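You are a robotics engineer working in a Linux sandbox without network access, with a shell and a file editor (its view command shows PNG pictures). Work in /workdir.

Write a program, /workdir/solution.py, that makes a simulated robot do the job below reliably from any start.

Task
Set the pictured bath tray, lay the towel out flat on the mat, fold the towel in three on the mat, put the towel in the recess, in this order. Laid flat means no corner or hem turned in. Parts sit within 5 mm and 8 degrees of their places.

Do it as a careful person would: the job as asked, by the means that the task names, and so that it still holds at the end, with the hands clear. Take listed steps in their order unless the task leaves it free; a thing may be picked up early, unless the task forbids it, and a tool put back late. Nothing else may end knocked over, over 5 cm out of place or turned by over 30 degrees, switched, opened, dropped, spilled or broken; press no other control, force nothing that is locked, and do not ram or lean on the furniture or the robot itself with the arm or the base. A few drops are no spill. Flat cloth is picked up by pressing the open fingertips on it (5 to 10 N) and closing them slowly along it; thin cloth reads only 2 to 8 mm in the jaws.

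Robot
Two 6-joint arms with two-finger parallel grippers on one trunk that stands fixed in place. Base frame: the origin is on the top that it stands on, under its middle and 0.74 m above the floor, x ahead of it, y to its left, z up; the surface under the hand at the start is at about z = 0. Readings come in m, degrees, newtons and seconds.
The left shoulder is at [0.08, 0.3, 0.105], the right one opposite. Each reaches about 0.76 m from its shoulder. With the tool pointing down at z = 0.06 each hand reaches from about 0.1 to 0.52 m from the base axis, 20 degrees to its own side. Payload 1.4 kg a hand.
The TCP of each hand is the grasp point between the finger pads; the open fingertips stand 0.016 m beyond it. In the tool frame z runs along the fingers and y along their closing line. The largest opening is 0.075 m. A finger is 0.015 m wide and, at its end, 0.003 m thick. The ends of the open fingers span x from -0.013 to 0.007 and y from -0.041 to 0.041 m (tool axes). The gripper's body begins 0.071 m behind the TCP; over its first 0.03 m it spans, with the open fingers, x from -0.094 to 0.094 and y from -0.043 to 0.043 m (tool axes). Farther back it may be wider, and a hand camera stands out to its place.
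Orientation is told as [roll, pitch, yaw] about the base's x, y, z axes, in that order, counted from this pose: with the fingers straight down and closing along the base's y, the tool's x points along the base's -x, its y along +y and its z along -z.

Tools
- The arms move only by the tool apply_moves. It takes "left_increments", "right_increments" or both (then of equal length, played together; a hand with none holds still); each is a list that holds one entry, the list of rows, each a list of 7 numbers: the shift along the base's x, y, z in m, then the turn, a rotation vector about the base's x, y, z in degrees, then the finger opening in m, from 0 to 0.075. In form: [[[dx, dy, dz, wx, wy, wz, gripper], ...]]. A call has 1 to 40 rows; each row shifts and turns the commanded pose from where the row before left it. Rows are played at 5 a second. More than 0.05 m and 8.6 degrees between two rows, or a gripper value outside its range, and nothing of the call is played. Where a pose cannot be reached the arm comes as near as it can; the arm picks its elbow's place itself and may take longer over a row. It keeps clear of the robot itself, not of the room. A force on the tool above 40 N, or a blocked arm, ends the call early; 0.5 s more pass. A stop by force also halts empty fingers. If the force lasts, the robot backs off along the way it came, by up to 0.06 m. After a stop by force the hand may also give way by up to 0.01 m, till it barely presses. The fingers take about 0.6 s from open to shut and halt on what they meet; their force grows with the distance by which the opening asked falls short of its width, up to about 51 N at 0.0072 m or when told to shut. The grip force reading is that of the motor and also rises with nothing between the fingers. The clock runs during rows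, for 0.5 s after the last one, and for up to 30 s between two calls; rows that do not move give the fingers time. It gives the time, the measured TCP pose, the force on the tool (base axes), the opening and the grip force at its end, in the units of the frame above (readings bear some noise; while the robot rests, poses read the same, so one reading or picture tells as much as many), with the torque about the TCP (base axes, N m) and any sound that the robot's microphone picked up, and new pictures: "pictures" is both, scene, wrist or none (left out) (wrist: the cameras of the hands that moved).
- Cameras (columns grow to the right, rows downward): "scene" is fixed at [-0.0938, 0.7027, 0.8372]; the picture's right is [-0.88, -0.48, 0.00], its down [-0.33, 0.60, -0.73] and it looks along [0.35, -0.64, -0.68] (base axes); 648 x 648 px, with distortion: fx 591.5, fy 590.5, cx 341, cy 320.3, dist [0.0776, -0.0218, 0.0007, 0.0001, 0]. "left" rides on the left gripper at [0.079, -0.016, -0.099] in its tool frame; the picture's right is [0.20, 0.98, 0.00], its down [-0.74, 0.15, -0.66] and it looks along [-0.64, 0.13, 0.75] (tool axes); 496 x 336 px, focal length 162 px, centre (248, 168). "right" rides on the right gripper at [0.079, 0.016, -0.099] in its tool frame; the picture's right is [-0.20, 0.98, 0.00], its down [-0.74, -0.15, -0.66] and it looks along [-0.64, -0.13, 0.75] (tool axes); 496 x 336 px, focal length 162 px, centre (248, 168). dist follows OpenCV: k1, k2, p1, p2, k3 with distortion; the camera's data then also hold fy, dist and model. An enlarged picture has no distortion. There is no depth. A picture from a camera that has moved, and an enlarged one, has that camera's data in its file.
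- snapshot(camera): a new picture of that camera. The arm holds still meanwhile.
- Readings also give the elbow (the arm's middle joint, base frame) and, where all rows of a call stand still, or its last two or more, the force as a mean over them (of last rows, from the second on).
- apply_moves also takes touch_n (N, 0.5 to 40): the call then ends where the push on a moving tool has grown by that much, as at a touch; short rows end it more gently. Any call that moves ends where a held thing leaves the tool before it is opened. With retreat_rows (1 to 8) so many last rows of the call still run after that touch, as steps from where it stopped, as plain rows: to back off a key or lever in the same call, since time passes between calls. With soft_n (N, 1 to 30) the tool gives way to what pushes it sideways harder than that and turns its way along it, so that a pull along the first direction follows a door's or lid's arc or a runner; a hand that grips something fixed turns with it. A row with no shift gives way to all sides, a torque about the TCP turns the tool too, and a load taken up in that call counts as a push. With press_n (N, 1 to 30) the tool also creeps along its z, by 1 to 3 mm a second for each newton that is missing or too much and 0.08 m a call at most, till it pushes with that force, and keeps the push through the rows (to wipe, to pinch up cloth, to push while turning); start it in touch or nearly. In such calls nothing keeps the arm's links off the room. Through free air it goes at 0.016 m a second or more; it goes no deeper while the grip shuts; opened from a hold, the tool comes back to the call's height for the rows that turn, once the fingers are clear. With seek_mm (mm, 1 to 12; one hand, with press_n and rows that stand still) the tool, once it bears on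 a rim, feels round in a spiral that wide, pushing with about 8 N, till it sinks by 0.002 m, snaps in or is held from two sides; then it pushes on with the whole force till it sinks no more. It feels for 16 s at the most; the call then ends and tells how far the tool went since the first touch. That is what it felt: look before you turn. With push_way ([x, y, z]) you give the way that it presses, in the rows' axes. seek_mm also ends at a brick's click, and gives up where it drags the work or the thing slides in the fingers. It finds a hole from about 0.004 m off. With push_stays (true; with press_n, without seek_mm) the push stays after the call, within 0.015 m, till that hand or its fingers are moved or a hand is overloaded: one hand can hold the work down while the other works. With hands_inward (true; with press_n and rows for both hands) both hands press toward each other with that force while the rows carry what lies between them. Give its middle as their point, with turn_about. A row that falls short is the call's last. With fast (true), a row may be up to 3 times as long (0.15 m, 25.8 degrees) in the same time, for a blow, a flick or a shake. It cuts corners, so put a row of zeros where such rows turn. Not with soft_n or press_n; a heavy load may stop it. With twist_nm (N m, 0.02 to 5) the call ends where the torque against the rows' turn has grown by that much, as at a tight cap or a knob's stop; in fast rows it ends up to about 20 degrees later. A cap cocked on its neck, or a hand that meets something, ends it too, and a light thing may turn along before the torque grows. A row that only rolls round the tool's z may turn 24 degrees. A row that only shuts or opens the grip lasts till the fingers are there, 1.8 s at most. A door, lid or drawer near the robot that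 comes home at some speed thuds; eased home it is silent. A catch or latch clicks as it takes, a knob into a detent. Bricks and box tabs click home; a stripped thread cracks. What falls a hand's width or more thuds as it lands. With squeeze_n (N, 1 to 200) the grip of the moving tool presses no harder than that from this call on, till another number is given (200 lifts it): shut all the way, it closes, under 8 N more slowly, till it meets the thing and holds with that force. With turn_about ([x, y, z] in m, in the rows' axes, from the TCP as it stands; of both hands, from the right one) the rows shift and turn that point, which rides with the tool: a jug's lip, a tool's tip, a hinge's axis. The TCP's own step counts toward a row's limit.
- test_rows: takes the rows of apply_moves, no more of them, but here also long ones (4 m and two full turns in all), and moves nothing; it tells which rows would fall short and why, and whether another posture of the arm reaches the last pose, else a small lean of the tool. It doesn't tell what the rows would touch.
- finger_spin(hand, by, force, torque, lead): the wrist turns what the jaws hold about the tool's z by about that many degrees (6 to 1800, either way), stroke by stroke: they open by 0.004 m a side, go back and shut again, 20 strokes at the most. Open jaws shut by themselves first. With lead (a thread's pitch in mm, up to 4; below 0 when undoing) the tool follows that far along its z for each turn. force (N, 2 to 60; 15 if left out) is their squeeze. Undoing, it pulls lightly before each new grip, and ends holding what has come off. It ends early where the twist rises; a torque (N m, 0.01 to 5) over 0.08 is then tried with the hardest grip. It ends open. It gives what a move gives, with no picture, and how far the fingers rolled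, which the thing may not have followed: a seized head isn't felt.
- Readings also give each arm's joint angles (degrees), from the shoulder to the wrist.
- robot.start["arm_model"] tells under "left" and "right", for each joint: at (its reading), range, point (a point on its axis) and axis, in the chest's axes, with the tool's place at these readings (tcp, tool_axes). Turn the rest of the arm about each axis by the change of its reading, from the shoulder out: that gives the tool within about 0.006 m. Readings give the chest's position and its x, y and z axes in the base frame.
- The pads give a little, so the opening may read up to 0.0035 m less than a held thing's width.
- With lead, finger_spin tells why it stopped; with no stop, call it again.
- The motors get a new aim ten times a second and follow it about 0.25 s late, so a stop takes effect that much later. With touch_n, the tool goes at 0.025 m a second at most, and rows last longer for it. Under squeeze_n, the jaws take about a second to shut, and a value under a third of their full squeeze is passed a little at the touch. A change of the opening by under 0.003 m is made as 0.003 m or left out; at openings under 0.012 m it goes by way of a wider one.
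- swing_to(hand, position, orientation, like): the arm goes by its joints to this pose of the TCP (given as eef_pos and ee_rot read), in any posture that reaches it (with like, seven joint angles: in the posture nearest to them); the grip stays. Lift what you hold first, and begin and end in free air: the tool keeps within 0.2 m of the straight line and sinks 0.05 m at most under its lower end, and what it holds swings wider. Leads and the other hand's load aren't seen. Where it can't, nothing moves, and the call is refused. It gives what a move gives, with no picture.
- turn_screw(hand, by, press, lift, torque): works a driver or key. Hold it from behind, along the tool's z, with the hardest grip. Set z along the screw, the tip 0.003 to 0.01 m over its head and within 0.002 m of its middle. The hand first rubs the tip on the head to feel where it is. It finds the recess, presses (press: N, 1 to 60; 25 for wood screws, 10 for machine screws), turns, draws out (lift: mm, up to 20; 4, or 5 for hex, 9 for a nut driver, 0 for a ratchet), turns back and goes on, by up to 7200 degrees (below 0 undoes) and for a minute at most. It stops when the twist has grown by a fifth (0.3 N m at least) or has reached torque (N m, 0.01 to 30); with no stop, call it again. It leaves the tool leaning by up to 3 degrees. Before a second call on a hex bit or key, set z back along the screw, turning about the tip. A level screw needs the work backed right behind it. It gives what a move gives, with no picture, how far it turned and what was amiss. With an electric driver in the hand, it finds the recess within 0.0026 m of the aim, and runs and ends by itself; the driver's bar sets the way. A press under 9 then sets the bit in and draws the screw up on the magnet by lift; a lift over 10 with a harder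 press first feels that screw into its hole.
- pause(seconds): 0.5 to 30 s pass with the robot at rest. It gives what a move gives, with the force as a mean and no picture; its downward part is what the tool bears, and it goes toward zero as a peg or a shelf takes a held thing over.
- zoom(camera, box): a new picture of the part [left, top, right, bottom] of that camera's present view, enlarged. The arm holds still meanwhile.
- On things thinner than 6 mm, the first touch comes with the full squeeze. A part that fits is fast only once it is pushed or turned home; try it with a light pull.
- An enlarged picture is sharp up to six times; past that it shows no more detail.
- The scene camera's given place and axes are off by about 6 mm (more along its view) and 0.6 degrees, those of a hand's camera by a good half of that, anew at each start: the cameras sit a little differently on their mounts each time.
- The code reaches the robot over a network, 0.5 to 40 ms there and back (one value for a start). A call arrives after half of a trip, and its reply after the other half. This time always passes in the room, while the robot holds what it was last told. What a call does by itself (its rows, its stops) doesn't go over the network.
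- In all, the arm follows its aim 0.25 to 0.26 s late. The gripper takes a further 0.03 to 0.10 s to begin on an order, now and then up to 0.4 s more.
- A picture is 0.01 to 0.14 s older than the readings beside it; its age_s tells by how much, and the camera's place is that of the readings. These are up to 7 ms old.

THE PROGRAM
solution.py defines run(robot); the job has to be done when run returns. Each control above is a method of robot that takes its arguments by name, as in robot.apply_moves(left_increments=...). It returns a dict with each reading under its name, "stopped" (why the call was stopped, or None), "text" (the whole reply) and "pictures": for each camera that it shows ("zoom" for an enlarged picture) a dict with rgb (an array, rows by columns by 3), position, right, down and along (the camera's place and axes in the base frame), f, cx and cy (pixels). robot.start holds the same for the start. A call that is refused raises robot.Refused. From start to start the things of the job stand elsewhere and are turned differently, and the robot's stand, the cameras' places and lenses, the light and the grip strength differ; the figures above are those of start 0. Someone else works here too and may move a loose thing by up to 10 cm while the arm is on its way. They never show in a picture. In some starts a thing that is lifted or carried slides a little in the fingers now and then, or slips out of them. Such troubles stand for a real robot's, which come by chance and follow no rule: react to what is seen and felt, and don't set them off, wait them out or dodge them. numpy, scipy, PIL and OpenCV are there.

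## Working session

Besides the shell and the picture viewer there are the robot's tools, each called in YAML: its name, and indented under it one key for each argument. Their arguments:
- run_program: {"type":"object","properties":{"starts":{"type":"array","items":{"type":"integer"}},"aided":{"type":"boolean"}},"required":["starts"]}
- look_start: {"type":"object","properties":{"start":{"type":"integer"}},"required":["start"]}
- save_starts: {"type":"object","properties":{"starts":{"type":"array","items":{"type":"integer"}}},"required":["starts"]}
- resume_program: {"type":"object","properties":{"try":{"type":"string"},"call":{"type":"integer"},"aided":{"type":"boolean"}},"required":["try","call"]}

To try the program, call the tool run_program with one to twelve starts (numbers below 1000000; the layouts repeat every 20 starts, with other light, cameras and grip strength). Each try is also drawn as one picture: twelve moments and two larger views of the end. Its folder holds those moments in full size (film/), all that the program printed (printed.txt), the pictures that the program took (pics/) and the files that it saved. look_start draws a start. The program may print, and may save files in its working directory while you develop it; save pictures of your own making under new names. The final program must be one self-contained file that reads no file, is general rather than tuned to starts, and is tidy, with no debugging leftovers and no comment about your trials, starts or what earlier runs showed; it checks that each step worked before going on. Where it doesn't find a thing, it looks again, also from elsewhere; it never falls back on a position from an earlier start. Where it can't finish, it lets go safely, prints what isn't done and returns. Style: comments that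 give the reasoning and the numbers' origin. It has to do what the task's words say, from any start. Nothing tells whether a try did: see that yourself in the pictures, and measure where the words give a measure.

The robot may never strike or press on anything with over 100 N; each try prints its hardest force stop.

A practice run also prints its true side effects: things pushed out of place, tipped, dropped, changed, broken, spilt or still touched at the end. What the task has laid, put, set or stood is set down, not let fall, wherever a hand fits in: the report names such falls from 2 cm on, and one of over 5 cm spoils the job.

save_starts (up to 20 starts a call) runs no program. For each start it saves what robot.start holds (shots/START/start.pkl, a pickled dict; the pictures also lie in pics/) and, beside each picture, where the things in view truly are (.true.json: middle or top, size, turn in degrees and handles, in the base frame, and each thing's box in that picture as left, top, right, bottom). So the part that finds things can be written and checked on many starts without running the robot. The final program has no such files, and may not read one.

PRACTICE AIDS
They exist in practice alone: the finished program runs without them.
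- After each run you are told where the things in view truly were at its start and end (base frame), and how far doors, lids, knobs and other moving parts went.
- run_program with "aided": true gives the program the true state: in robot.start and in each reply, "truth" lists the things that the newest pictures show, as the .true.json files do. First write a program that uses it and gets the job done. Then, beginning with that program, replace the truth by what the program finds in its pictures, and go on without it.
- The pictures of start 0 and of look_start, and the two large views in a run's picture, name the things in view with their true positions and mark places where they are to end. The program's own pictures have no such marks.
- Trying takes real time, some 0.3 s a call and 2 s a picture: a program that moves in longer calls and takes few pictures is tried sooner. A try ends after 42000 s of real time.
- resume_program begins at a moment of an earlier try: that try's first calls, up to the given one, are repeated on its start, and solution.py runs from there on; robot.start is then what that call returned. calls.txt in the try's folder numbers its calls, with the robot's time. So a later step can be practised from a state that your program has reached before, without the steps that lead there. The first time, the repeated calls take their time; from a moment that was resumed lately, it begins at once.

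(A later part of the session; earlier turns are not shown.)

run_program:
  starts: [33,29,35,21,39,31,32,34,36,37,38,30]
  aided: true

```text
start 33: the program ran to its end; ended at 823 s after 611 calls; force stops 0; side effects: none; picture: runs/021_start33/film.png
truly, at the start (base frame, m): bath oil bottle middle [0.151, -0.457, 0.044], turned -1.0 degrees; lotion bottle middle [0.215, -0.405, 0.044], turned -113.0 degrees; mouthwash bottle middle [0.476, -0.475, 0.044], turned 136.0 degrees; cotton bud tub middle [0.368, -0.55, 0.038], turned -122.0 degrees; tub lid middle [0.334, -0.425, 0.009], turned -38.0 degrees; soap dish middle [0.237, -0.511, 0.009], turned -62.0 degrees; soap bar middle [0.046, -0.482, 0.011], turned 42.0 degrees; towel middle [0.402, 0.356, 0.022], its own corners [[0.504, 0.371, 0.003], [0.442, 0.258, 0.003], [0.282, 0.285, 0.003], [0.452, 0.429, 0.009]], 26% lying open; recess top [0.305, -0.186, 0.006], turned -90.0 degrees; shampoo miniature middle [0.289, -0.614, 0.039], turned -44.0 degrees; comb carton middle [0.234, -0.66, 0.009], turned -84.0 degrees; soap carton middle [0.17, -0.684, 0.01], turned -87.0 degrees; toothbrush carton middle [0.352, -0.702, 0.01], turned -75.0 degrees; face wipes pack middle [0.18, -0.8, 0.009], turned -90.0 degrees; face wipes pack middle [0.435, -0.632, 0.009], turned 0.0 degrees; toothbrush carton middle [0.308, -0.785, 0.01], turned -80.0 degrees
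truly, at the end (base frame, m): bath oil bottle middle [0.316, -0.306, 0.052], turned 83.0 degrees; lotion bottle middle [0.379, -0.306, 0.052], turned -61.0 degrees; mouthwash bottle middle [0.442, -0.306, 0.052], turned 151.0 degrees; cotton bud tub middle [0.246, -0.308, 0.05], turned -69.0 degrees; tub lid middle [0.245, -0.308, 0.087], turned -9.0 degrees; soap dish middle [0.171, -0.306, 0.026], turned -90.0 degrees; soap bar middle [0.17, -0.304, 0.039], turned -89.0 degrees; towel middle [0.31, -0.187, 0.016], its own corners [[0.453, -0.142, 0.018], [0.166, -0.151, 0.016], [0.164, -0.216, 0.023], [0.453, -0.215, 0.031]], 35% lying open; recess top [0.305, -0.186, 0.006], turned -90.0 degrees; bath tray middle [0.305, -0.235, 0.012], turned -90.0 degrees; bath tray leaflet middle [0.585, -0.2, 0.133], turned -90.0 degrees; shampoo miniature middle [0.289, -0.614, 0.039], turned -44.0 degrees; face wipes pack middle [0.435, -0.632, 0.009], turned 0.0 degrees; comb carton middle [0.234, -0.66, 0.009], turned -84.0 degrees
truly, parts that move: light switch rocker turns from -7 (shut) to 7 (open) degrees: 7 at the start, 7 to 7 on the way, 7 at the end
The tray is set and the folded towel lies in its recess.
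823

start 29: the program ran to its end; ended at 799 s after 529 calls; force stops 0; side effects: none; picture: runs/021_start29/film.png
truly, at the start (base frame, m): bath oil bottle middle [0.433, -0.308, 0.044], turned -37.0 degrees; lotion bottle middle [0.212, -0.326, 0.044], turned 40.0 degrees; mouthwash bottle middle [0.556, -0.356, 0.044], turned -9.0 degrees; cotton bud tub middle [0.47, -0.418, 0.038], turned 97.0 degrees; tub lid middle [0.27, -0.412, 0.009], turned 128.0 degrees; soap dish middle [0.33, -0.327, 0.009], turned -5.0 degrees; soap bar middle [0.152, -0.485, 0.011], turned -11.0 degrees; towel middle [0.473, 0.549, 0.022], its own corners [[0.579, 0.553, 0.003], [0.5, 0.461, 0.003], [0.394, 0.44, 0.015], [0.516, 0.637, 0.003]], 26% lying open; mat top [0.36, 0.185, 0.0], turned -90.0 degrees; recess top [0.355, -0.086, 0.006], turned -90.0 degrees; shampoo miniature middle [0.339, -0.514, 0.039], turned -44.0 degrees; comb carton middle [0.284, -0.56, 0.009], turned -84.0 degrees; soap carton middle [0.22, -0.584, 0.01], turned -87.0 degrees; toothbrush carton middle [0.402, -0.602, 0.01], turned -75.0 degrees; face wipes pack middle [0.485, -0.532, 0.009], turned 0.0 degrees; toothbrush carton middle [0.358, -0.685, 0.01], turned -80.0 degrees
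truly, at the end (base frame, m): bath oil bottle middle [0.368, -0.206, 0.052], turned -39.0 degrees; lotion bottle middle [0.429, -0.206, 0.052], turned 82.0 degrees; mouthwash bottle middle [0.49, -0.207, 0.052], turned 25.0 degrees; cotton bud tub middle [0.297, -0.206, 0.05], turned 124.0 degrees; tub lid middle [0.297, -0.206, 0.087], turned 157.0 degrees; soap dish middle [0.221, -0.207, 0.026], turned 91.0 degrees; soap bar middle [0.221, -0.207, 0.039], turned 90.0 degrees; towel middle [0.358, -0.088, 0.015], its own corners [[0.501, -0.046, 0.018], [0.214, -0.049, 0.018], [0.217, -0.135, 0.027], [0.504, -0.128, 0.028]], 34% lying open; recess top [0.355, -0.086, 0.006], turned -90.0 degrees; bath tray middle [0.355, -0.135, 0.012], turned -90.0 degrees; shampoo miniature middle [0.339, -0.514, 0.039], turned -44.0 degrees; comb carton middle [0.284, -0.56, 0.009], turned -84.0 degrees; soap carton middle [0.22, -0.584, 0.01], turned -87.0 degrees; face wipes pack middle [0.485, -0.532, 0.009], turned 0.0 degrees; toothbrush carton middle [0.402, -0.602, 0.01], turned -75.0 degrees; bath tray leaflet middle [0.635, -0.1, 0.133], turned -90.0 degrees
truly, parts that move: light switch rocker turns from -7 (shut) to 7 (open) degrees: 7 at the start, 7 to 7 on the way, 7 at the end
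The tray is set and the folded towel lies in its recess.
799

start 35: the program ran to its end; ended at 790 s after 497 calls; force stops 0; side effects: none; picture: runs/021_start35/film.png
truly, at the start (base frame, m): bath oil bottle middle [0.483, -0.306, 0.044], turned -38.0 degrees; lotion bottle middle [0.383, -0.316, 0.044], turned -175.0 degrees; mouthwash bottle middle [0.639, -0.388, 0.044], turned -69.0 degrees; cotton bud tub middle [0.548, -0.432, 0.038], turned 21.0 degrees; tub lid middle [0.24, -0.436, 0.009], turned -160.0 degrees; soap dish middle [0.247, -0.335, 0.009], turned -137.0 degrees; soap bar middle [0.123, -0.488, 0.011], turned -1.0 degrees; towel middle [0.371, 0.553, 0.02], its own corners [[0.459, 0.61, 0.003], [0.433, 0.485, 0.003], [0.349, 0.411, 0.021], [0.378, 0.67, 0.003]], 29% lying open; mat top [0.36, 0.185, 0.0], turned -90.0 degrees; recess top [0.355, -0.086, 0.006], turned -90.0 degrees; shampoo miniature middle [0.339, -0.514, 0.039], turned -44.0 degrees; comb carton middle [0.284, -0.56, 0.009], turned -84.0 degrees; soap carton middle [0.22, -0.584, 0.01], turned -87.0 degrees; toothbrush carton middle [0.402, -0.602, 0.01], turned -75.0 degrees; face wipes pack middle [0.485, -0.532, 0.009], turned 0.0 degrees; toothbrush carton middle [0.358, -0.685, 0.01], turned -80.0 degrees
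truly, at the end (base frame, m): bath oil bottle middle [0.366, -0.207, 0.052], turned -40.0 degrees; lotion bottle middle [0.429, -0.206, 0.052], turned -177.0 degrees; mouthwash bottle middle [0.492, -0.208, 0.052], turned -42.0 degrees; cotton bud tub middle [0.297, -0.208, 0.05], turned 54.0 degrees; tub lid middle [0.297, -0.208, 0.087], turned 176.0 degrees; soap dish middle [0.221, -0.206, 0.026], turned -89.0 degrees; soap bar middle [0.222, -0.205, 0.039], turned -89.0 degrees; towel middle [0.359, -0.09, 0.016], its own corners [[0.51, -0.121, 0.03], [0.504, -0.047, 0.018], [0.21, -0.054, 0.016], [0.219, -0.138, 0.032]], 34% lying open; recess top [0.355, -0.086, 0.006], turned -90.0 degrees; bath tray middle [0.355, -0.135, 0.012], turned -90.0 degrees; shampoo miniature middle [0.339, -0.514, 0.039], turned -44.0 degrees; comb carton middle [0.284, -0.56, 0.009], turned -84.0 degrees; soap carton middle [0.22, -0.584, 0.01], turned -87.0 degrees; face wipes pack middle [0.485, -0.532, 0.009], turned 0.0 degrees; toothbrush carton middle [0.402, -0.602, 0.01], turned -75.0 degrees; bath tray leaflet middle [0.638, -0.1, 0.133], turned -91.0 degrees
truly, parts that move: light switch rocker turns from -7 (shut) to 7 (open) degrees: 7 at the start, 7 to 7 on the way, 7 at the end
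The tray is set and the folded towel lies in its recess.
790

start 21: the program ran to its end; ended at 1301 s after 810 calls; force stops 0; side effects: none; picture: runs/021_start21/film.png
truly, at the start (base frame, m): bath oil bottle middle [0.354, -0.358, 0.044], turned 57.0 degrees; lotion bottle middle [0.591, -0.419, 0.044], turned -64.0 degrees; mouthwash bottle middle [0.384, -0.487, 0.044], turned 164.0 degrees; cotton bud tub middle [0.447, -0.372, 0.038], turned 171.0 degrees; tub lid middle [0.179, -0.414, 0.009], turned -162.0 degrees; soap dish middle [0.271, -0.385, 0.009], turned 175.0 degrees; soap bar middle [0.32, -0.477, 0.011], turned -73.0 degrees; towel middle [0.35, 0.502, 0.019], its own corners [[0.442, 0.561, 0.003], [0.433, 0.423, 0.003], [0.281, 0.374, 0.003], [0.317, 0.636, 0.003]], 36% lying open; recess top [0.305, -0.136, 0.006], turned -90.0 degrees; shampoo miniature middle [0.289, -0.564, 0.039], turned -44.0 degrees; comb carton middle [0.234, -0.61, 0.009], turned -84.0 degrees; soap carton middle [0.17, -0.634, 0.01], turned -87.0 degrees; toothbrush carton middle [0.352, -0.652, 0.01], turned -75.0 degrees; face wipes pack middle [0.435, -0.582, 0.009], turned 0.0 degrees; face wipes pack middle [0.18, -0.75, 0.009], turned -90.0 degrees; toothbrush carton middle [0.308, -0.735, 0.01], turned -80.0 degrees
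truly, at the end (base frame, m): bath oil bottle middle [0.316, -0.257, 0.052], turned 70.0 degrees; lotion bottle middle [0.378, -0.257, 0.052], turned -68.0 degrees; mouthwash bottle middle [0.44, -0.258, 0.052], turned 177.0 degrees; cotton bud tub middle [0.247, -0.257, 0.05], turned -148.0 degrees; tub lid middle [0.247, -0.257, 0.087], turned -134.0 degrees; soap dish middle [0.171, -0.256, 0.026], turned -89.0 degrees; soap bar middle [0.293, -0.403, 0.018], turned -159.0 degrees; towel middle [0.311, -0.14, 0.017], its own corners [[0.449, -0.1, 0.015], [0.161, -0.112, 0.017], [0.171, -0.184, 0.022], [0.452, -0.176, 0.033]], 34% lying open; mat top [0.31, 0.135, 0.0], turned -90.0 degrees; recess top [0.305, -0.136, 0.006], turned -90.0 degrees; shampoo miniature middle [0.289, -0.564, 0.039], turned -44.0 degrees; comb carton middle [0.234, -0.61, 0.009], turned -84.0 degrees; toothbrush carton middle [0.352, -0.652, 0.01], turned -75.0 degrees; bath tray middle [0.305, -0.185, 0.012], turned -90.0 degrees; face wipes pack middle [0.435, -0.582, 0.009], turned 0.0 degrees; toothbrush carton middle [0.308, -0.735, 0.01], turned -80.0 degrees
truly, parts that move: light switch rocker turns from -7 (shut) to 7 (open) degrees: 7 at the start, 7 to 7 on the way, 7 at the end
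time up
1300

start 39: the program ran to its end; ended at 792 s after 625 calls; force stops 0; side effects: none; picture: runs/021_start39/film.png
truly, at the start (base frame, m): bath oil bottle middle [0.41, -0.444, 0.044], turned 89.0 degrees; lotion bottle middle [0.284, -0.471, 0.044], turned -43.0 degrees; mouthwash bottle middle [0.359, -0.506, 0.044], turned 123.0 degrees; cotton bud tub middle [0.552, -0.451, 0.038], turned -85.0 degrees; tub lid middle [0.182, -0.478, 0.009], turned 154.0 degrees; soap dish middle [0.368, -0.375, 0.009], turned -1.0 degrees; soap bar middle [0.255, -0.38, 0.011], turned -93.0 degrees; towel middle [0.374, 0.429, 0.017], its own corners [[0.49, 0.438, 0.003], [0.425, 0.326, 0.003], [0.28, 0.323, 0.003], [0.364, 0.576, 0.003]], 41% lying open; mat top [0.36, 0.135, 0.0], turned -90.0 degrees; recess top [0.355, -0.136, 0.006], turned -90.0 degrees; shampoo miniature middle [0.339, -0.564, 0.039], turned -44.0 degrees; soap carton middle [0.22, -0.634, 0.01], turned -87.0 degrees; comb carton middle [0.284, -0.61, 0.009], turned -84.0 degrees; toothbrush carton middle [0.402, -0.652, 0.01], turned -75.0 degrees; face wipes pack middle [0.23, -0.75, 0.009], turned -90.0 degrees; toothbrush carton middle [0.358, -0.735, 0.01], turned -80.0 degrees
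truly, at the end (base frame, m): bath oil bottle middle [0.367, -0.257, 0.052], turned 112.0 degrees; lotion bottle middle [0.429, -0.257, 0.052], turned -23.0 degrees; mouthwash bottle middle [0.492, -0.256, 0.052], turned 86.0 degrees; cotton bud tub middle [0.297, -0.256, 0.05], turned -60.0 degrees; tub lid middle [0.297, -0.256, 0.087], turned -143.0 degrees; soap dish middle [0.22, -0.258, 0.026], turned 91.0 degrees; soap bar middle [0.219, -0.257, 0.039], turned 91.0 degrees; towel middle [0.358, -0.136, 0.016], its own corners [[0.501, -0.094, 0.021], [0.211, -0.096, 0.017], [0.217, -0.179, 0.023], [0.509, -0.162, 0.032]], 34% lying open; mat top [0.36, 0.135, 0.0], turned -90.0 degrees; recess top [0.355, -0.136, 0.006], turned -90.0 degrees; bath tray middle [0.355, -0.185, 0.012], turned -90.0 degrees; shampoo miniature middle [0.339, -0.564, 0.039], turned -44.0 degrees; comb carton middle [0.284, -0.61, 0.009], turned -84.0 degrees; bath tray leaflet middle [0.635, -0.15, 0.133], turned -90.0 degrees; soap carton middle [0.22, -0.634, 0.01], turned -87.0 degrees; face wipes pack middle [0.485, -0.582, 0.009], turned 0.0 degrees
truly, parts that move: light switch rocker turns from -7 (shut) to 7 (open) degrees: 7 at the start, 7 to 7 on the way, 7 at the end
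The tray is set and the folded towel lies in its recess.
792

start 31: the program ran to its end; ended at 609 s after 438 calls; force stops 0; side effects: none; picture: runs/021_start31/film.png
truly, at the start (base frame, m): bath oil bottle middle [0.463, -0.45, 0.044], turned -81.0 degrees; lotion bottle middle [0.648, -0.463, 0.044], turned 20.0 degrees; mouthwash bottle middle [0.342, -0.411, 0.044], turned 135.0 degrees; cotton bud tub middle [0.442, -0.514, 0.038], turned -151.0 degrees; tub lid middle [0.107, -0.478, 0.009], turned -172.0 degrees; soap dish middle [0.215, -0.416, 0.009], turned -163.0 degrees; soap bar middle [0.316, -0.488, 0.011], turned 150.0 degrees; towel middle [0.394, 0.435, 0.017], its own corners [[0.519, 0.463, 0.003], [0.472, 0.355, 0.003], [0.308, 0.306, 0.003], [0.377, 0.567, 0.003]], 39% lying open; mat top [0.36, 0.085, 0.0], turned -90.0 degrees; recess top [0.355, -0.186, 0.006], turned -90.0 degrees; shampoo miniature middle [0.339, -0.614, 0.039], turned -44.0 degrees; comb carton middle [0.284, -0.66, 0.009], turned -84.0 degrees; soap carton middle [0.22, -0.684, 0.01], turned -87.0 degrees; bath tray middle [0.355, -0.235, 0.012], turned -90.0 degrees; toothbrush carton middle [0.402, -0.702, 0.01], turned -75.0 degrees; face wipes pack middle [0.485, -0.632, 0.009], turned 0.0 degrees
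truly, at the end (base frame, m): bath oil bottle middle [0.367, -0.306, 0.052], turned -119.0 degrees; lotion bottle middle [0.429, -0.306, 0.052], turned 10.0 degrees; mouthwash bottle middle [0.49, -0.306, 0.052], turned 163.0 degrees; cotton bud tub middle [0.297, -0.306, 0.05], turned -124.0 degrees; tub lid middle [0.297, -0.306, 0.087], turned -81.0 degrees; soap dish middle [0.219, -0.308, 0.026], turned -90.0 degrees; soap bar middle [0.22, -0.308, 0.039], turned -89.0 degrees; towel middle [0.361, -0.186, 0.015], its own corners [[0.507, -0.152, 0.016], [0.216, -0.14, 0.02], [0.218, -0.207, 0.037], [0.499, -0.21, 0.027]], 37% lying open; mat top [0.36, 0.085, 0.0], turned -90.0 degrees; recess top [0.355, -0.186, 0.006], turned -90.0 degrees; bath tray middle [0.355, -0.235, 0.012], turned -90.0 degrees; shampoo miniature middle [0.339, -0.614, 0.039], turned -44.0 degrees; bath tray leaflet middle [0.636, -0.197, 0.133], turned -90.0 degrees; comb carton middle [0.284, -0.66, 0.009], turned -84.0 degrees
truly, parts that move: light switch rocker turns from -7 (shut) to 7 (open) degrees: 7 at the start, 7 to 7 on the way, 7 at the end
The tray is set and the folded towel lies in its recess.
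609

start 32: the program ran to its end; ended at 837 s after 645 calls; force stops 0; side effects: none; picture: runs/021_start32/film.png
truly, at the start (base frame, m): bath oil bottle middle [0.147, -0.561, 0.044], turned -70.0 degrees; lotion bottle middle [0.502, -0.445, 0.044], turned -69.0 degrees; mouthwash bottle middle [0.39, -0.511, 0.044], turned 31.0 degrees; cotton bud tub middle [0.473, -0.543, 0.038], turned 107.0 degrees; tub lid middle [0.222, -0.531, 0.009], turned -105.0 degrees; soap dish middle [0.352, -0.412, 0.009], turned 10.0 degrees; soap bar middle [0.256, -0.407, 0.011], turned -37.0 degrees; towel middle [0.434, 0.366, 0.018], its own corners [[0.551, 0.411, 0.003], [0.511, 0.286, 0.003], [0.364, 0.233, 0.003], [0.4, 0.504, 0.003]], 37% lying open; mat top [0.36, 0.085, 0.0], turned -90.0 degrees; recess top [0.355, -0.186, 0.006], turned -90.0 degrees; soap carton middle [0.22, -0.684, 0.01], turned -87.0 degrees; comb carton middle [0.284, -0.66, 0.009], turned -84.0 degrees; shampoo miniature middle [0.339, -0.614, 0.039], turned -44.0 degrees; face wipes pack middle [0.23, -0.8, 0.009], turned -90.0 degrees; toothbrush carton middle [0.402, -0.702, 0.01], turned -75.0 degrees; toothbrush carton middle [0.358, -0.785, 0.01], turned -80.0 degrees
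truly, at the end (base frame, m): bath oil bottle middle [0.366, -0.307, 0.052], turned 7.0 degrees; lotion bottle middle [0.428, -0.308, 0.052], turned -47.0 degrees; mouthwash bottle middle [0.49, -0.308, 0.052], turned 67.0 degrees; cotton bud tub middle [0.299, -0.306, 0.05], turned -165.0 degrees; tub lid middle [0.299, -0.306, 0.087], turned -41.0 degrees; soap dish middle [0.219, -0.306, 0.026], turned -90.0 degrees; soap bar middle [0.217, -0.306, 0.039], turned -90.0 degrees; towel middle [0.362, -0.187, 0.015], its own corners [[0.506, -0.143, 0.015], [0.219, -0.148, 0.016], [0.215, -0.214, 0.034], [0.505, -0.208, 0.029]], 36% lying open; mat top [0.36, 0.085, 0.0], turned -90.0 degrees; recess top [0.355, -0.186, 0.006], turned -90.0 degrees; bath tray middle [0.355, -0.235, 0.012], turned -90.0 degrees; shampoo miniature middle [0.339, -0.614, 0.039], turned -44.0 degrees; bath tray leaflet middle [0.635, -0.2, 0.133], turned -90.0 degrees; comb carton middle [0.284, -0.66, 0.009], turned -84.0 degrees
truly, parts that move: light switch rocker turns from -7 (shut) to 7 (open) degrees: 7 at the start, 7 to 7 on the way, 7 at the end
The tray is set and the folded towel lies in its recess.
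837

start 34: the program ran to its end; ended at 582 s after 405 calls; force stops 0; side effects: none; picture: runs/021_start34/film.png
truly, at the start (base frame, m): bath oil bottle middle [0.512, -0.503, 0.044], turned -166.0 degrees; lotion bottle middle [0.401, -0.398, 0.044], turned -80.0 degrees; mouthwash bottle middle [0.409, -0.494, 0.044], turned 39.0 degrees; cotton bud tub middle [0.198, -0.408, 0.038], turned 22.0 degrees; tub lid middle [0.127, -0.545, 0.009], turned -9.0 degrees; soap dish middle [0.316, -0.454, 0.009], turned 40.0 degrees; soap bar middle [0.114, -0.476, 0.011], turned 5.0 degrees; towel middle [0.337, 0.457, 0.02], its own corners [[0.435, 0.489, 0.003], [0.387, 0.362, 0.003], [0.23, 0.355, 0.003], [0.383, 0.547, 0.021]], 29% lying open; mat top [0.36, 0.085, 0.0], turned -90.0 degrees; recess top [0.355, -0.186, 0.006], turned -90.0 degrees; shampoo miniature middle [0.339, -0.614, 0.039], turned -44.0 degrees; comb carton middle [0.284, -0.66, 0.009], turned -84.0 degrees; soap carton middle [0.22, -0.684, 0.01], turned -87.0 degrees; bath tray middle [0.355, -0.235, 0.012], turned -90.0 degrees; toothbrush carton middle [0.402, -0.702, 0.01], turned -75.0 degrees; face wipes pack middle [0.485, -0.632, 0.009], turned 0.0 degrees
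truly, at the end (base frame, m): bath oil bottle middle [0.366, -0.307, 0.052], turned -146.0 degrees; lotion bottle middle [0.43, -0.307, 0.052], turned -34.0 degrees; mouthwash bottle middle [0.491, -0.306, 0.052], turned 75.0 degrees; cotton bud tub middle [0.299, -0.307, 0.05], turned 80.0 degrees; tub lid middle [0.298, -0.307, 0.087], turned 70.0 degrees; soap dish middle [0.219, -0.306, 0.026], turned -90.0 degrees; soap bar middle [0.218, -0.308, 0.039], turned -90.0 degrees; towel middle [0.358, -0.194, 0.016], its own corners [[0.225, -0.144, 0.019], [0.21, -0.215, 0.03], [0.5, -0.235, 0.035], [0.507, -0.159, 0.016]], 34% lying open; mat top [0.36, 0.085, 0.0], turned -90.0 degrees; recess top [0.355, -0.186, 0.006], turned -90.0 degrees; bath tray middle [0.355, -0.235, 0.012], turned -90.0 degrees; shampoo miniature middle [0.339, -0.614, 0.039], turned -44.0 degrees; bath tray leaflet middle [0.635, -0.2, 0.133], turned -90.0 degrees; comb carton middle [0.284, -0.66, 0.009], turned -84.0 degrees; face wipes pack middle [0.485, -0.632, 0.009], turned 0.0 degrees
truly, parts that move: light switch rocker turns from -7 (shut) to 7 (open) degrees: 7 at the start, 7 to 7 on the way, 7 at the end
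The tray is set and the folded towel lies in its recess.
582

start 36: the program ran to its end; ended at 1301 s after 1185 calls; force stops 0; side effects: guest towel is still touched; picture: runs/021_start36/film.png
truly, at the start (base frame, m): bath oil bottle middle [0.437, -0.4, 0.044], turned 16.0 degrees; lotion bottle middle [0.405, -0.538, 0.044], turned -19.0 degrees; mouthwash bottle middle [0.57, -0.475, 0.044], turned 57.0 degrees; cotton bud tub middle [0.272, -0.505, 0.038], turned 87.0 degrees; tub lid middle [0.224, -0.601, 0.009], turned -174.0 degrees; soap dish middle [0.327, -0.43, 0.009], turned 2.0 degrees; soap bar middle [0.214, -0.44, 0.011], turned -82.0 degrees; towel middle [0.365, 0.42, 0.019], its own corners [[0.461, 0.48, 0.004], [0.445, 0.339, 0.003], [0.285, 0.313, 0.003], [0.327, 0.552, 0.003]], 37% lying open; mat top [0.36, 0.085, 0.0], turned -90.0 degrees; recess top [0.355, -0.186, 0.006], turned -90.0 degrees; soap carton middle [0.22, -0.684, 0.01], turned -87.0 degrees; comb carton middle [0.284, -0.66, 0.009], turned -84.0 degrees; shampoo miniature middle [0.339, -0.614, 0.039], turned -44.0 degrees; face wipes pack middle [0.23, -0.8, 0.009], turned -90.0 degrees; toothbrush carton middle [0.402, -0.702, 0.01], turned -75.0 degrees; toothbrush carton middle [0.358, -0.785, 0.01], turned -80.0 degrees
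truly, at the end (base frame, m): bath oil bottle middle [0.735, -0.602, 0.014], turned -180.0 degrees; lotion bottle middle [0.431, -0.306, 0.052], turned 18.0 degrees; mouthwash bottle middle [0.492, -0.306, 0.052], turned 59.0 degrees; cotton bud tub middle [0.299, -0.307, 0.05], turned 124.0 degrees; tub lid middle [0.293, -0.307, 0.097], turned -99.0 degrees; soap dish middle [0.22, -0.307, 0.026], turned 90.0 degrees; soap bar middle [0.22, -0.306, 0.039], turned -89.0 degrees; towel middle [0.434, 0.087, 0.006], its own corners [[0.549, 0.183, 0.003], [0.475, -0.086, 0.003], [0.258, 0.002, 0.003], [0.357, 0.28, 0.003]], 81% lying open; recess top [0.355, -0.186, 0.006], turned -90.0 degrees; bath tray leaflet middle [0.635, -0.2, 0.133], turned -90.0 degrees; bath tray middle [0.355, -0.235, 0.012], turned -90.0 degrees; shampoo miniature middle [0.339, -0.614, 0.039], turned -44.0 degrees; comb carton middle [0.284, -0.66, 0.009], turned -84.0 degrees
truly, parts that move: light switch rocker turns from -7 (shut) to 7 (open) degrees: 7 at the start, 7 to 7 on the way, 7 at the end
time up
1301

start 37: the program ran to its end; ended at 996 s after 691 calls; force stops 0; side effects: none; picture: runs/021_start37/film.png
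truly, at the start (base frame, m): bath oil bottle middle [0.649, -0.472, 0.044], turned 51.0 degrees; lotion bottle middle [0.506, -0.482, 0.044], turned -168.0 degrees; mouthwash bottle middle [0.57, -0.462, 0.044], turned -96.0 degrees; cotton bud tub middle [0.336, -0.529, 0.038], turned 92.0 degrees; tub lid middle [0.067, -0.503, 0.009], turned 86.0 degrees; soap dish middle [0.225, -0.411, 0.009], turned 12.0 degrees; soap bar middle [0.325, -0.405, 0.011], turned 88.0 degrees; towel middle [0.426, 0.451, 0.024], its own corners [[0.505, 0.529, 0.003], [0.515, 0.405, 0.003], [0.403, 0.337, 0.006], [0.413, 0.541, 0.003]], 25% lying open; mat top [0.36, 0.085, 0.0], turned -90.0 degrees; recess top [0.355, -0.186, 0.006], turned -90.0 degrees; shampoo miniature middle [0.339, -0.614, 0.039], turned -44.0 degrees; comb carton middle [0.284, -0.66, 0.009], turned -84.0 degrees; soap carton middle [0.22, -0.684, 0.01], turned -87.0 degrees; bath tray middle [0.355, -0.235, 0.012], turned -90.0 degrees; toothbrush carton middle [0.402, -0.702, 0.01], turned -75.0 degrees; face wipes pack middle [0.485, -0.632, 0.009], turned 0.0 degrees
truly, at the end (base frame, m): bath oil bottle middle [0.368, -0.306, 0.052], turned 62.0 degrees; lotion bottle middle [0.429, -0.307, 0.052], turned -146.0 degrees; mouthwash bottle middle [0.491, -0.306, 0.052], turned -124.0 degrees; cotton bud tub middle [0.296, -0.306, 0.05], turned -30.0 degrees; tub lid middle [0.296, -0.306, 0.087], turned 172.0 degrees; soap dish middle [0.219, -0.306, 0.026], turned 91.0 degrees; soap bar middle [0.218, -0.305, 0.039], turned 91.0 degrees; towel middle [0.356, -0.189, 0.016], its own corners [[0.511, -0.205, 0.032], [0.495, -0.14, 0.017], [0.204, -0.15, 0.016], [0.217, -0.235, 0.031]], 36%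 lying open; mat top [0.36, 0.085, 0.0], turned -90.0 degrees; recess top [0.355, -0.186, 0.006], turned -90.0 degrees; bath tray middle [0.355, -0.235, 0.012], turned -90.0 degrees; shampoo miniature middle [0.339, -0.614, 0.039], turned -44.0 degrees; bath tray leaflet middle [0.635, -0.198, 0.133], turned -90.0 degrees; comb carton middle [0.284, -0.66, 0.009], turned -84.0 degrees; face wipes pack middle [0.485, -0.632, 0.009], turned 0.0 degrees
truly, parts that move: light switch rocker turns from -7 (shut) to 7 (open) degrees: 7 at the start, 7 to 7 on the way, 7 at the end
The tray is set and the folded towel lies in its recess.
996

start 38: the program ran to its end; ended at 718 s after 483 calls; force stops 0; side effects: none; picture: runs/021_start38/film.png
truly, at the start (base frame, m): bath oil bottle middle [0.367, -0.477, 0.044], turned 30.0 degrees; lotion bottle middle [0.554, -0.487, 0.044], turned -160.0 degrees; mouthwash bottle middle [0.259, -0.407, 0.044], turned -178.0 degrees; cotton bud tub middle [0.268, -0.559, 0.038], turned 46.0 degrees; tub lid middle [0.46, -0.444, 0.009], turned -57.0 degrees; soap dish middle [0.083, -0.5, 0.009], turned -149.0 degrees; soap bar middle [0.19, -0.406, 0.011], turned -98.0 degrees; towel middle [0.464, 0.448, 0.02], its own corners [[0.569, 0.46, 0.003], [0.495, 0.361, 0.003], [0.413, 0.317, 0.019], [0.508, 0.543, 0.003]], 29% lying open; mat top [0.36, 0.085, 0.0], turned -90.0 degrees; recess top [0.355, -0.186, 0.006], turned -90.0 degrees; shampoo miniature middle [0.339, -0.614, 0.039], turned -44.0 degrees; comb carton middle [0.284, -0.66, 0.009], turned -84.0 degrees; soap carton middle [0.22, -0.684, 0.01], turned -87.0 degrees; bath tray middle [0.355, -0.235, 0.012], turned -90.0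 degrees; toothbrush carton middle [0.402, -0.702, 0.01], turned -75.0 degrees; face wipes pack middle [0.485, -0.632, 0.009], turned 0.0 degrees
truly, at the end (base frame, m): bath oil bottle middle [0.366, -0.306, 0.052], turned 58.0 degrees; lotion bottle middle [0.429, -0.307, 0.052], turned -141.0 degrees; mouthwash bottle middle [0.49, -0.306, 0.052], turned -151.0 degrees; cotton bud tub middle [0.296, -0.306, 0.05], turned 119.0 degrees; tub lid middle [0.295, -0.306, 0.087], turned -48.0 degrees; soap dish middle [0.219, -0.308, 0.026], turned 90.0 degrees; soap bar middle [0.219, -0.308, 0.039], turned -89.0 degrees; towel middle [0.358, -0.195, 0.016], its own corners [[0.499, -0.144, 0.018], [0.214, -0.158, 0.018], [0.221, -0.233, 0.037], [0.507, -0.208, 0.029]], 35% lying open; mat top [0.36, 0.085, 0.0], turned -90.0 degrees; recess top [0.355, -0.186, 0.006], turned -90.0 degrees; bath tray middle [0.355, -0.235, 0.012], turned -90.0 degrees; shampoo miniature middle [0.339, -0.614, 0.039], turned -44.0 degrees; bath tray leaflet middle [0.635, -0.2, 0.133], turned -90.0 degrees; comb carton middle [0.284, -0.66, 0.009], turned -84.0 degrees
truly, parts that move: light switch rocker turns from -7 (shut) to 7 (open) degrees: 7 at the start, 7 to 7 on the way, 7 at the end
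The tray is set and the folded towel lies in its recess.
718

start 30: the program ran to its end; ended at 646 s after 483 calls; force stops 0; side effects: none; picture: runs/021_start30/film.png
truly, at the start (base frame, m): bath oil bottle middle [0.466, -0.536, 0.044], turned -151.0 degrees; lotion bottle middle [0.286, -0.406, 0.044], turned 89.0 degrees; mouthwash bottle middle [0.415, -0.42, 0.044], turned -81.0 degrees; cotton bud tub middle [0.389, -0.515, 0.038], turned -40.0 degrees; tub lid middle [0.303, -0.473, 0.009], turned -128.0 degrees; soap dish middle [0.551, -0.483, 0.009], turned 53.0 degrees; soap bar middle [0.213, -0.479, 0.011], turned -152.0 degrees; towel middle [0.353, 0.34, 0.023], its own corners [[0.427, 0.411, 0.003], [0.426, 0.273, 0.003], [0.291, 0.228, 0.003], [0.326, 0.461, 0.015]], 24% lying open; mat top [0.36, 0.085, 0.0], turned -90.0 degrees; recess top [0.355, -0.186, 0.006], turned -90.0 degrees; shampoo miniature middle [0.339, -0.614, 0.039], turned -44.0 degrees; soap carton middle [0.22, -0.684, 0.01], turned -87.0 degrees; comb carton middle [0.284, -0.66, 0.009], turned -84.0 degrees; face wipes pack middle [0.23, -0.8, 0.009], turned -90.0 degrees; toothbrush carton middle [0.402, -0.702, 0.01], turned -75.0 degrees; bath tray middle [0.355, -0.235, 0.012], turned -90.0 degrees
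truly, at the end (base frame, m): bath oil bottle middle [0.367, -0.307, 0.052], turned -126.0 degrees; lotion bottle middle [0.428, -0.307, 0.052], turned 114.0 degrees; mouthwash bottle middle [0.492, -0.306, 0.052], turned -66.0 degrees; cotton bud tub middle [0.297, -0.306, 0.05], turned -5.0 degrees; tub lid middle [0.297, -0.306, 0.087], turned -93.0 degrees; soap dish middle [0.221, -0.306, 0.026], turned -90.0 degrees; soap bar middle [0.223, -0.307, 0.039], turned -89.0 degrees; towel middle [0.365, -0.187, 0.015], its own corners [[0.501, -0.14, 0.019], [0.22, -0.145, 0.021], [0.228, -0.21, 0.03], [0.503, -0.197, 0.03]], 38% lying open; mat top [0.36, 0.085, 0.0], turned -90.0 degrees; recess top [0.355, -0.186, 0.006], turned -90.0 degrees; bath tray middle [0.355, -0.235, 0.012], turned -90.0 degrees; shampoo miniature middle [0.339, -0.614, 0.039], turned -44.0 degrees; bath tray leaflet middle [0.635, -0.2, 0.133], turned -90.0 degrees; comb carton middle [0.284, -0.66, 0.009], turned -84.0 degrees
truly, parts that move: light switch rocker turns from -7 (shut) to 7 (open) degrees: 7 at the start, 7 to 7 on the way, 7 at the end
The tray is set and the folded towel lies in its recess.
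646
```

```bash
cd /workdir/runs; for s in 33 29 35 21 39 31 32 34 36 37 38 30; do echo "## $s"; grep -h "TROUBLE\|FAILED\|DONE\|GONE\|CUT\|UNBEND" 021_start$s/notes.txt | sed 's/TROUBLE //; s/ the / /g' | cut -c1-90 | tr '\n' ';' | cut -c1-1500; echo; done
```

```text
## 33
[100 102s] mouthwash does not go into its place;[394 459s] TRAY DONE ['mouthwash', 'lotion', 'bath oil', 'tub', 'lid', 'dish', 'soap'];[437 546s] fingers have no hold on towel;[602 800s] TOWEL DONE True;

## 29
[260 337s] TRAY DONE ['mouthwash', 'lotion', 'bath oil', 'tub', 'lid', 'dish', 'soap'];[343 507s] CUT [('left', "row 17: arm would meet robot's body; short by 0.008 m")];[397 600s] fingers have no hold on towel;[520 772s] TOWEL DONE True;

## 35
[215 290s] TRAY DONE ['mouthwash', 'lotion', 'bath oil', 'tub', 'lid', 'dish', 'soap'];[294 445s] fingers have no hold on towel;[297 449s] CUT [('left', 'row 3: arm would meet other arm; short by 0.027 m')];[298 450s] CUT [('left', 'row 1: arm would meet other arm; short by 0.009 m')];[299 450s] CUT [('left', 'row 1: arm would meet other arm; short by 0.01 m')];[488 764s] TOWEL DONE True;

## 21
[219 263s] a move was stopped in row 8 (right hand): held thing left tool; commanded pose ;[235 295s] fingers missed soap;[251 324s] fingers missed soap;[269 352s] soap cannot be brought to its place as it is held;[329 420s] fingers missed soap;[346 447s] fingers missed soap;[354 458s] FAILED soap could not be put in its place;[373 492s] fingers missed soap;[393 530s] fingers missed soap;[410 563s] fingers missed soap;[430 604s] fingers missed soap;[439 626s] soap is out of reach;[447 647s] soap is out of reach;[455 666s] FAILED soap could not be put in its place;[463 679s] soap is out of reach;[471 700s] soap is out of reach;[479 717s] soap is out of reach;[487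 736s] soap is out of reach;[495 750s] soap is out of reach;[503 765s] soap is out of reach;[511 779s] FAILED soap could not be put in its place;[513 781s] TRAY DONE ['mouthwash', 'lotion', 'bath oil', 'tub', 'lid', 'dish'];[713 1101s] TOWEL DONE True;[720 1116s] soap is out of reach;[728 1132s] soap is out of reach;[736 1148s] soap is out of reach;[744 1164s] soap is out of reach;[752 1180s] soap is out of reach;[760 1196s] soap is out of reach;[768 1211s] FAILED soap could not be put in its place;[776 1225s] soap is out of reach;[784 1245s] soap is out of reach;[792 1260s] soap is out of reach;[800 1277s] soap is out of reach;[808 1294s] soap is out of reach;

## 39
[117 111s] mouthwash does not go into its place;[389 393s] TRAY DONE ['mouthwash', 'lotion', 'bath oil', 'tub', 'lid', 'dish', 'soap'];[433 479s] fingers have no hold on towel;[616 772s] TOWEL DONE True;

## 31
[200 237s] a move was stopped in row 12 (right hand): held thing left tool; commanded pose;[262 321s] TRAY DONE ['mouthwash', 'lotion', 'bath oil', 'tub', 'lid', 'dish', 'soap'];[429 588s] TOWEL DONE True;

## 32
[266 259s] lid does not go into its place;[294 303s] fingers missed lid;[396 418s] TRAY DONE ['mouthwash', 'lotion', 'bath oil', 'tub', 'lid', 'dish', 'soap'];[498 594s] fingers have no hold on towel;[636 816s] TOWEL DONE True;

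## 34
[213 256s] TRAY DONE ['mouthwash', 'lotion', 'bath oil', 'tub', 'lid', 'dish', 'soap'];[396 559s] TOWEL DONE True;

## 36
[87 129s] a move was stopped in row 7 (right hand): held thing left tool; commanded pose i;[111 193s] FAILED bath oil was not found;[210 294s] lid is not where it was set down;[295 372s] lid does not go into its place;[395 463s] lid does not go into its place;[494 545s] lid does not go into its place;[588 624s] lid does not go into its place;[692 709s] lid does not go into its place;[713 734s] FAILED lid could not be put in its place;[726 758s] fingers missed dish;[787 839s] bath oil is out of reach;[795 853s] bath oil is out of reach;[803 867s] bath oil is out of reach;[811 880s] bath oil is out of reach;[819 893s] bath oil is out of reach;[827 907s] bath oil is out of reach;[835 923s] FAILED bath oil could not be put in its place;[915 988s] lid does not go into its place;[1008 1065s] lid does not go into its place;[1109 1155s] bath oil is out of reach;[1117 1169s] bath oil is out of reach;[1125 1183s] bath oil is out of reach;[1133 1198s] bath oil is out of reach;[1141 1213s] bath oil is out of reach;[1149 1227s] bath oil is out of reach;[1157 1240s] FAILED bath oil could not be put in its place;[1159 1242s] TRAY DONE ['mouthwash', 'lotion', 'tub', 'dish', 'soap', 'lid'];

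## 37
[209 225s] lid does not go into its place;[286 305s] a move was stopped in row 3 (right hand): held thing left tool; commanded pose ;[300 339s] CUT [('right', "row 3: arm would meet robot's body; short by 0.006 m")];[301 340s] CUT [('right', "row 1: arm would meet robot's body; short by 0.005 m")];[302 340s] CUT [('right', "row 1: arm would meet robot's body; short by 0.005 m")];[302 340s] a move was cut short;[369 431s] TRAY DONE ['mouthwash', 'lotion', 'bath oil', 'tub', 'lid', 'dish', 'soap'];[493 659s] fingers have no hold on towel;[682 975s] TOWEL DONE True;

## 38
[251 295s] TRAY DONE ['mouthwash', 'lotion', 'bath oil', 'tub', 'lid', 'dish', 'soap'];[293 390s] fingers have no hold on towel;[474 698s] TOWEL DONE True;

## 30
[270 291s] TRAY DONE ['mouthwash', 'lotion', 'bath oil', 'tub', 'lid', 'dish', 'soap'];[380 488s] a move was stopped in row 4 (right hand): held thing left tool; commanded pose ;[474 626s] TOWEL DONE True;
```

```bash
cd /workdir/dev; python3 t57.py 021 33 29 35 21 39 31 32 34 36 37 38 30 | sed 's/^\(## [0-9]*:\).*TRAY DONE/\1/' | cut -c1-1100
```

```text
## 33:@459 <407: 0.22/0.26 153x213 b43 @406,334,-34> <429: 0.72/0.74 292x298 b13 @386,99,-31> !fingers have no hold on towel! <447: 0.74/0.75 285x302 b12 @379,99,-30> LAY-1(s2T h145 r148) <474: 0.87/0.88 280x308 b5 @296,88,6> TOW1 <504: 0.98/0.99 294x297 b5 @326,75,2> TOW-1 <523: 0.99/0.99 294x298 b4 @308,75,-2> FLAT@692 FOLD1 w[195 19] <550: 0.65/0.66 198x301 b5 @277,71,-3> FOLD-1 w[099 086] w[094 084] <577: 0.34/0.36 102x309 b10 @310,70,-3> FOLDED@762 carry <602: 0.33/0.35 301x100 b6 @305,-186,2>
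## 29:@337 <270: 0.25/0.26 148x228 b11 @489,516,-23> <293: 0.33/0.35 146x256 b26 @448,111,-9> LAY1(s267F h16 r172) <324: 0.40/0.42 224x323 b35 @411,171,-3> LAY-1(s239F h145 r172) <355: 0.77/0.77 248x309 b9 @290,195,4> LAY1(s222T h13 r16) <388: 0.92/0.93 290x305 b2 @393,173,-1> TOW-1 !fingers have no hold on towel! <407: 0.92/0.92 290x303 b2 @389,173,-1> TOW-1 <427: 0.96/0.96 289x301 b2 @349,170,-4> FLAT@650 FOLD1 w[205 207] w[206 208] w[204 203] <460: 0.67/0.69 204x301 b2 @311,168,-6> FOLD-1 w[104 1] w[103 095] w[104 094] w[101 093] <495: 0.35/0.36 107x301 b6 @355,164,-8> FOLDED@734 carry <520: 0.35/0.34 300x107 b6 @348,-98,0>
## 35:@290 <226: 0.28/0.29 140x262 b21 @392,526,-12> <245: 0.43/0.45 208x313 b32 @417,195,-11> LAY1(s222F h145 r172) <282: 0.72/0.76 288x274 b3 @393,172,1> !fingers have no hold on towel! <312: 0.72/0.75 292x272 b2 @391,176,1> LAY1(s195F h145 r172) <349: 0.77/0.78 296x253 b10 @385,187,4> LAY1(s158F h16 r172) <386: 0.94/0.97 298x295 b3 @387,175,2> TOW-1 <406: 0.99/0.99 298x296 b3 @354,183,-2> FLAT@642 FOLD1 w[198 205] <432: 0.66/0.67 201x301 b2 @317,183,-2> FOLD-1 w[105 102] w[098 095] <463: 0.34/0.34 106x303 b4 @363,183,0> FOLDED@724 carry <488: 0.33/0.34 298x103 b8 @355,-102,1>
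## 21:@781 <523: 0.34/0.36 189x248 b37 @330,520,12> <550: 0.71/0.73 299x281 b13 @393,165,-33> LAY-1(s236T h145 r172) <576: 0.96/0.97 296x301 b3 @269,136,6> TOW1 <601: 0.97/0.98 296x296 b2 @322,124,2> TOW-1 <621: 0.98/0.99 296x298 b2 @304,122,0> FLAT@984 FOLD1 w[207 208] w[208 206] w[209 201] w[206 201] <655: 0.68/0.69 206x302 b2 @259,122,-4> FOLD-1 w[108 108] w[103 098] w[102 098] <686: 0.34/0.37 103x299 b5 @308,118,-4> FOLDED@1058 carry <713: 0.31/0.34 296x99 b8 @305,-133,2> !soap is out of reach! !soap is out of reach! !soap is out of reach! !soap is out of reach! !soap is out of reach! !soap is out of reach! !he soap could not be put in its place! !soap is out of reach! !soap is out of reach! !soap is out of reach! !soap is out of reach! !soap is out of reach!
## 39:@393 <400: 0.40/0.41 224x237 b33 @359,412,-46> <422: 0.68/0.67 271x296 b30 @416,161,-21> !fingers have no hold on towel! <443: 0.67/0.66 287x283 b30 @418,162,-25> LAY1(s206F h13 r172) <479: 0.81/0.82 287x294 b6 @396,157,-6> LAY-1(s196T h145 r172) <512: 0.92/0.93 274x302 b2 @302,135,1> TOW1 <536: 1.00/0.99 301x298 b6 @358,138,-1> FLAT@656 FOLD1 w[193 2] <564: 0.65/0.66 199x301 b2 @328,139,0> FOLD-1 w[094 101] w[093 096] <592: 0.33/0.35 101x303 b6 @363,141,4> FOLDED@727 carry <616: 0.32/0.34 302x101 b10 @352,-143,-2>
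## 31:@321 <272: 0.38/0.39 218x253 b30 @407,438,3> <295: 0.85/0.86 291x297 b16 @439,93,-27> LAY-1(s225T h145 r16) <320: 0.96/0.97 295x298 b3 @320,104,5> TOW1 <347: 0.98/0.99 300x295 b5 @359,107,0> FLAT@469 FOLD1 w[191 19] <374: 0.62/0.64 190x302 b4 @313,105,-5> FOLD-1 w[116 112] w[11  102] w[102 101] <405: 0.35/0.38 107x301 b4 @350,103,-5> FOLDED@544 carry <429: 0.34/0.37 295x108 b4 @357,-192,-2>
## 32:@418 <409: 0.34/0.37 190x268 b155 @431,361,-14> <435: 0.73/0.74 288x259 b18 @453,106,-28> LAY-1(s213T h145 r172) <467: 0.87/0.89 294x295 b4 @287,76,-4> TOW1 <490: 0.92/0.92 295x294 b6 @363,81,3> TOW-1 !fingers have no hold on towel! <508: 0.93/0.93 297x294 b4 @359,80,3> LAY1(s196T h13 r16) <538: 0.95/0.94 292x304 b4 @384,89,-1> TOW-1 <559: 1.00/1.0 298x301 b5 @349,81,1> FLAT@696 FOLD1 w[192 194] <584: 0.64/0.66 192x301 b5 @311,85,0> FOLD-1 w[112 102] w[101 102] <611: 0.35/0.38 105x302 b4 @343,80,-1> FOLDED@771 carry <636: 0.33/0.36 303x105 b4 @368,-186,1>
## 34:@256 <223: 0.28/0.29 159x236 b163 @333,429,-29> <247: 0.61/0.62 259x266 b24 @434,73,-26> LAY-1(s24F h145 r16) <276: 0.90/0.91 284x301 b3 @313,52,-5> LAY1(s229T h16 r148) <309: 0.97/0.99 295x296 b2 @359,65,-2> FLAT@433 FOLD1 w[203 199] <336: 0.67/0.7 205x299 b2 @326,68,-1> FOLD-1 w[116 102] w[104 095] w[101 095] <371: 0.34/0.36 102x301 b4 @373,66,-3> FOLDED@515 carry <396: 0.33/0.34 298x107 b6 @351,-200,-3>
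## 36:@1242 <1169: 0.37/0.37 211x243 b23 @340,429,-9>
## 37:@431 <379: 0.23/0.25 145x200 b18 @441,438,6> <400: 0.42/0.43 196x247 b31 @460,83,36> LAY-1(s288F h145 r172) <431: 0.55/0.54 274x275 b9 @212,88,43> LAY1(s221F h16 r16) <461: 0.88/0.88 294x295 b6 @385,65,7> TOW-1 <482: 0.96/0.96 297x300 b3 @348,61,0> TOW1 !fingers have no hold on towel! <503: 0.96/0.96 297x299 b4 @349,60,-1> LAY-1(s195T h145 r16) <532: 0.89/0.9 284x306 b2 @313,100,1> TOW1 <553: 0.98/0.98 301x296 b10 @360,93,3> LAY-1(s202T h145 r16) <579: 0.88/0.88 292x305 b5 @326,89,0> TOW1 <604: 0.97/0.98 292x300 b4 @360,98,-1> FLAT@852 FOLD1 w[189 203] <630: 0.64/0.66 198x304 b3 @329,98,-2> FOLD-1 w[094 1] w[09  095] <658: 0.34/0.36 102x309 b6 @361,99,-3> FOLDED@933 carry <682: 0.33/0.36 309x102 b7 @350,-196,0>
## 38:@295 <261: 0.27/0.29 141x237 b22 @457,439,-32> <281: 0.37/0.39 160x335 b32 @449,96,26> !fingers have no hold on towel! <303: 0.37/0.38 159x334 b41 @446,88,15> LAY1(s188F h145 r172) <335: 0.64/0.64 275x254 b54 @374,125,-5> LAY-1(s213F h145 r172) <366: 0.71/0.71 250x296 b42 @300,83,6> LAY1(s203T h16 r16) <394: 0.99/1.0 302x296 b4 @366,76,1> FLAT@578 FOLD1 w[191 194] <422: 0.64/0.64 195x300 b4 @324,74,0> FOLD-1 w[11  099] w[095 095] <449: 0.34/0.37 102x303 b6 @354,70,-3> FOLDED@653 carry <474: 0.32/0.35 297x101 b5 @363,-191,3>
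## 30:@291 <283: 0.21/0.24 130x233 b25 @365,335,-5> <309: 0.71/0.73 269x289 b32 @403,79,-10> LAY1(s243F h16 r172) <346: 0.99/0.99 298x299 b4 @375,86,-1> TOW-1 <370: 0.99/0.99 296x301 b3 @348,88,1> FLAT@465 FOLD1 !a move was stopped in row 4 (right hand): ! <390: 0.97/0.99 293x298 b2 @355,85,2> FOLD1 w[179 187] <417: 0.64/0.64 191x305 b4 @318,83,3> FOLD-1 w[102 113] w[098 098] <447: 0.37/0.38 113x303 b4 @353,82,0> FOLDED@578 carry <474: 0.35/0.38 293x115 b5 @357,-191,1>
```

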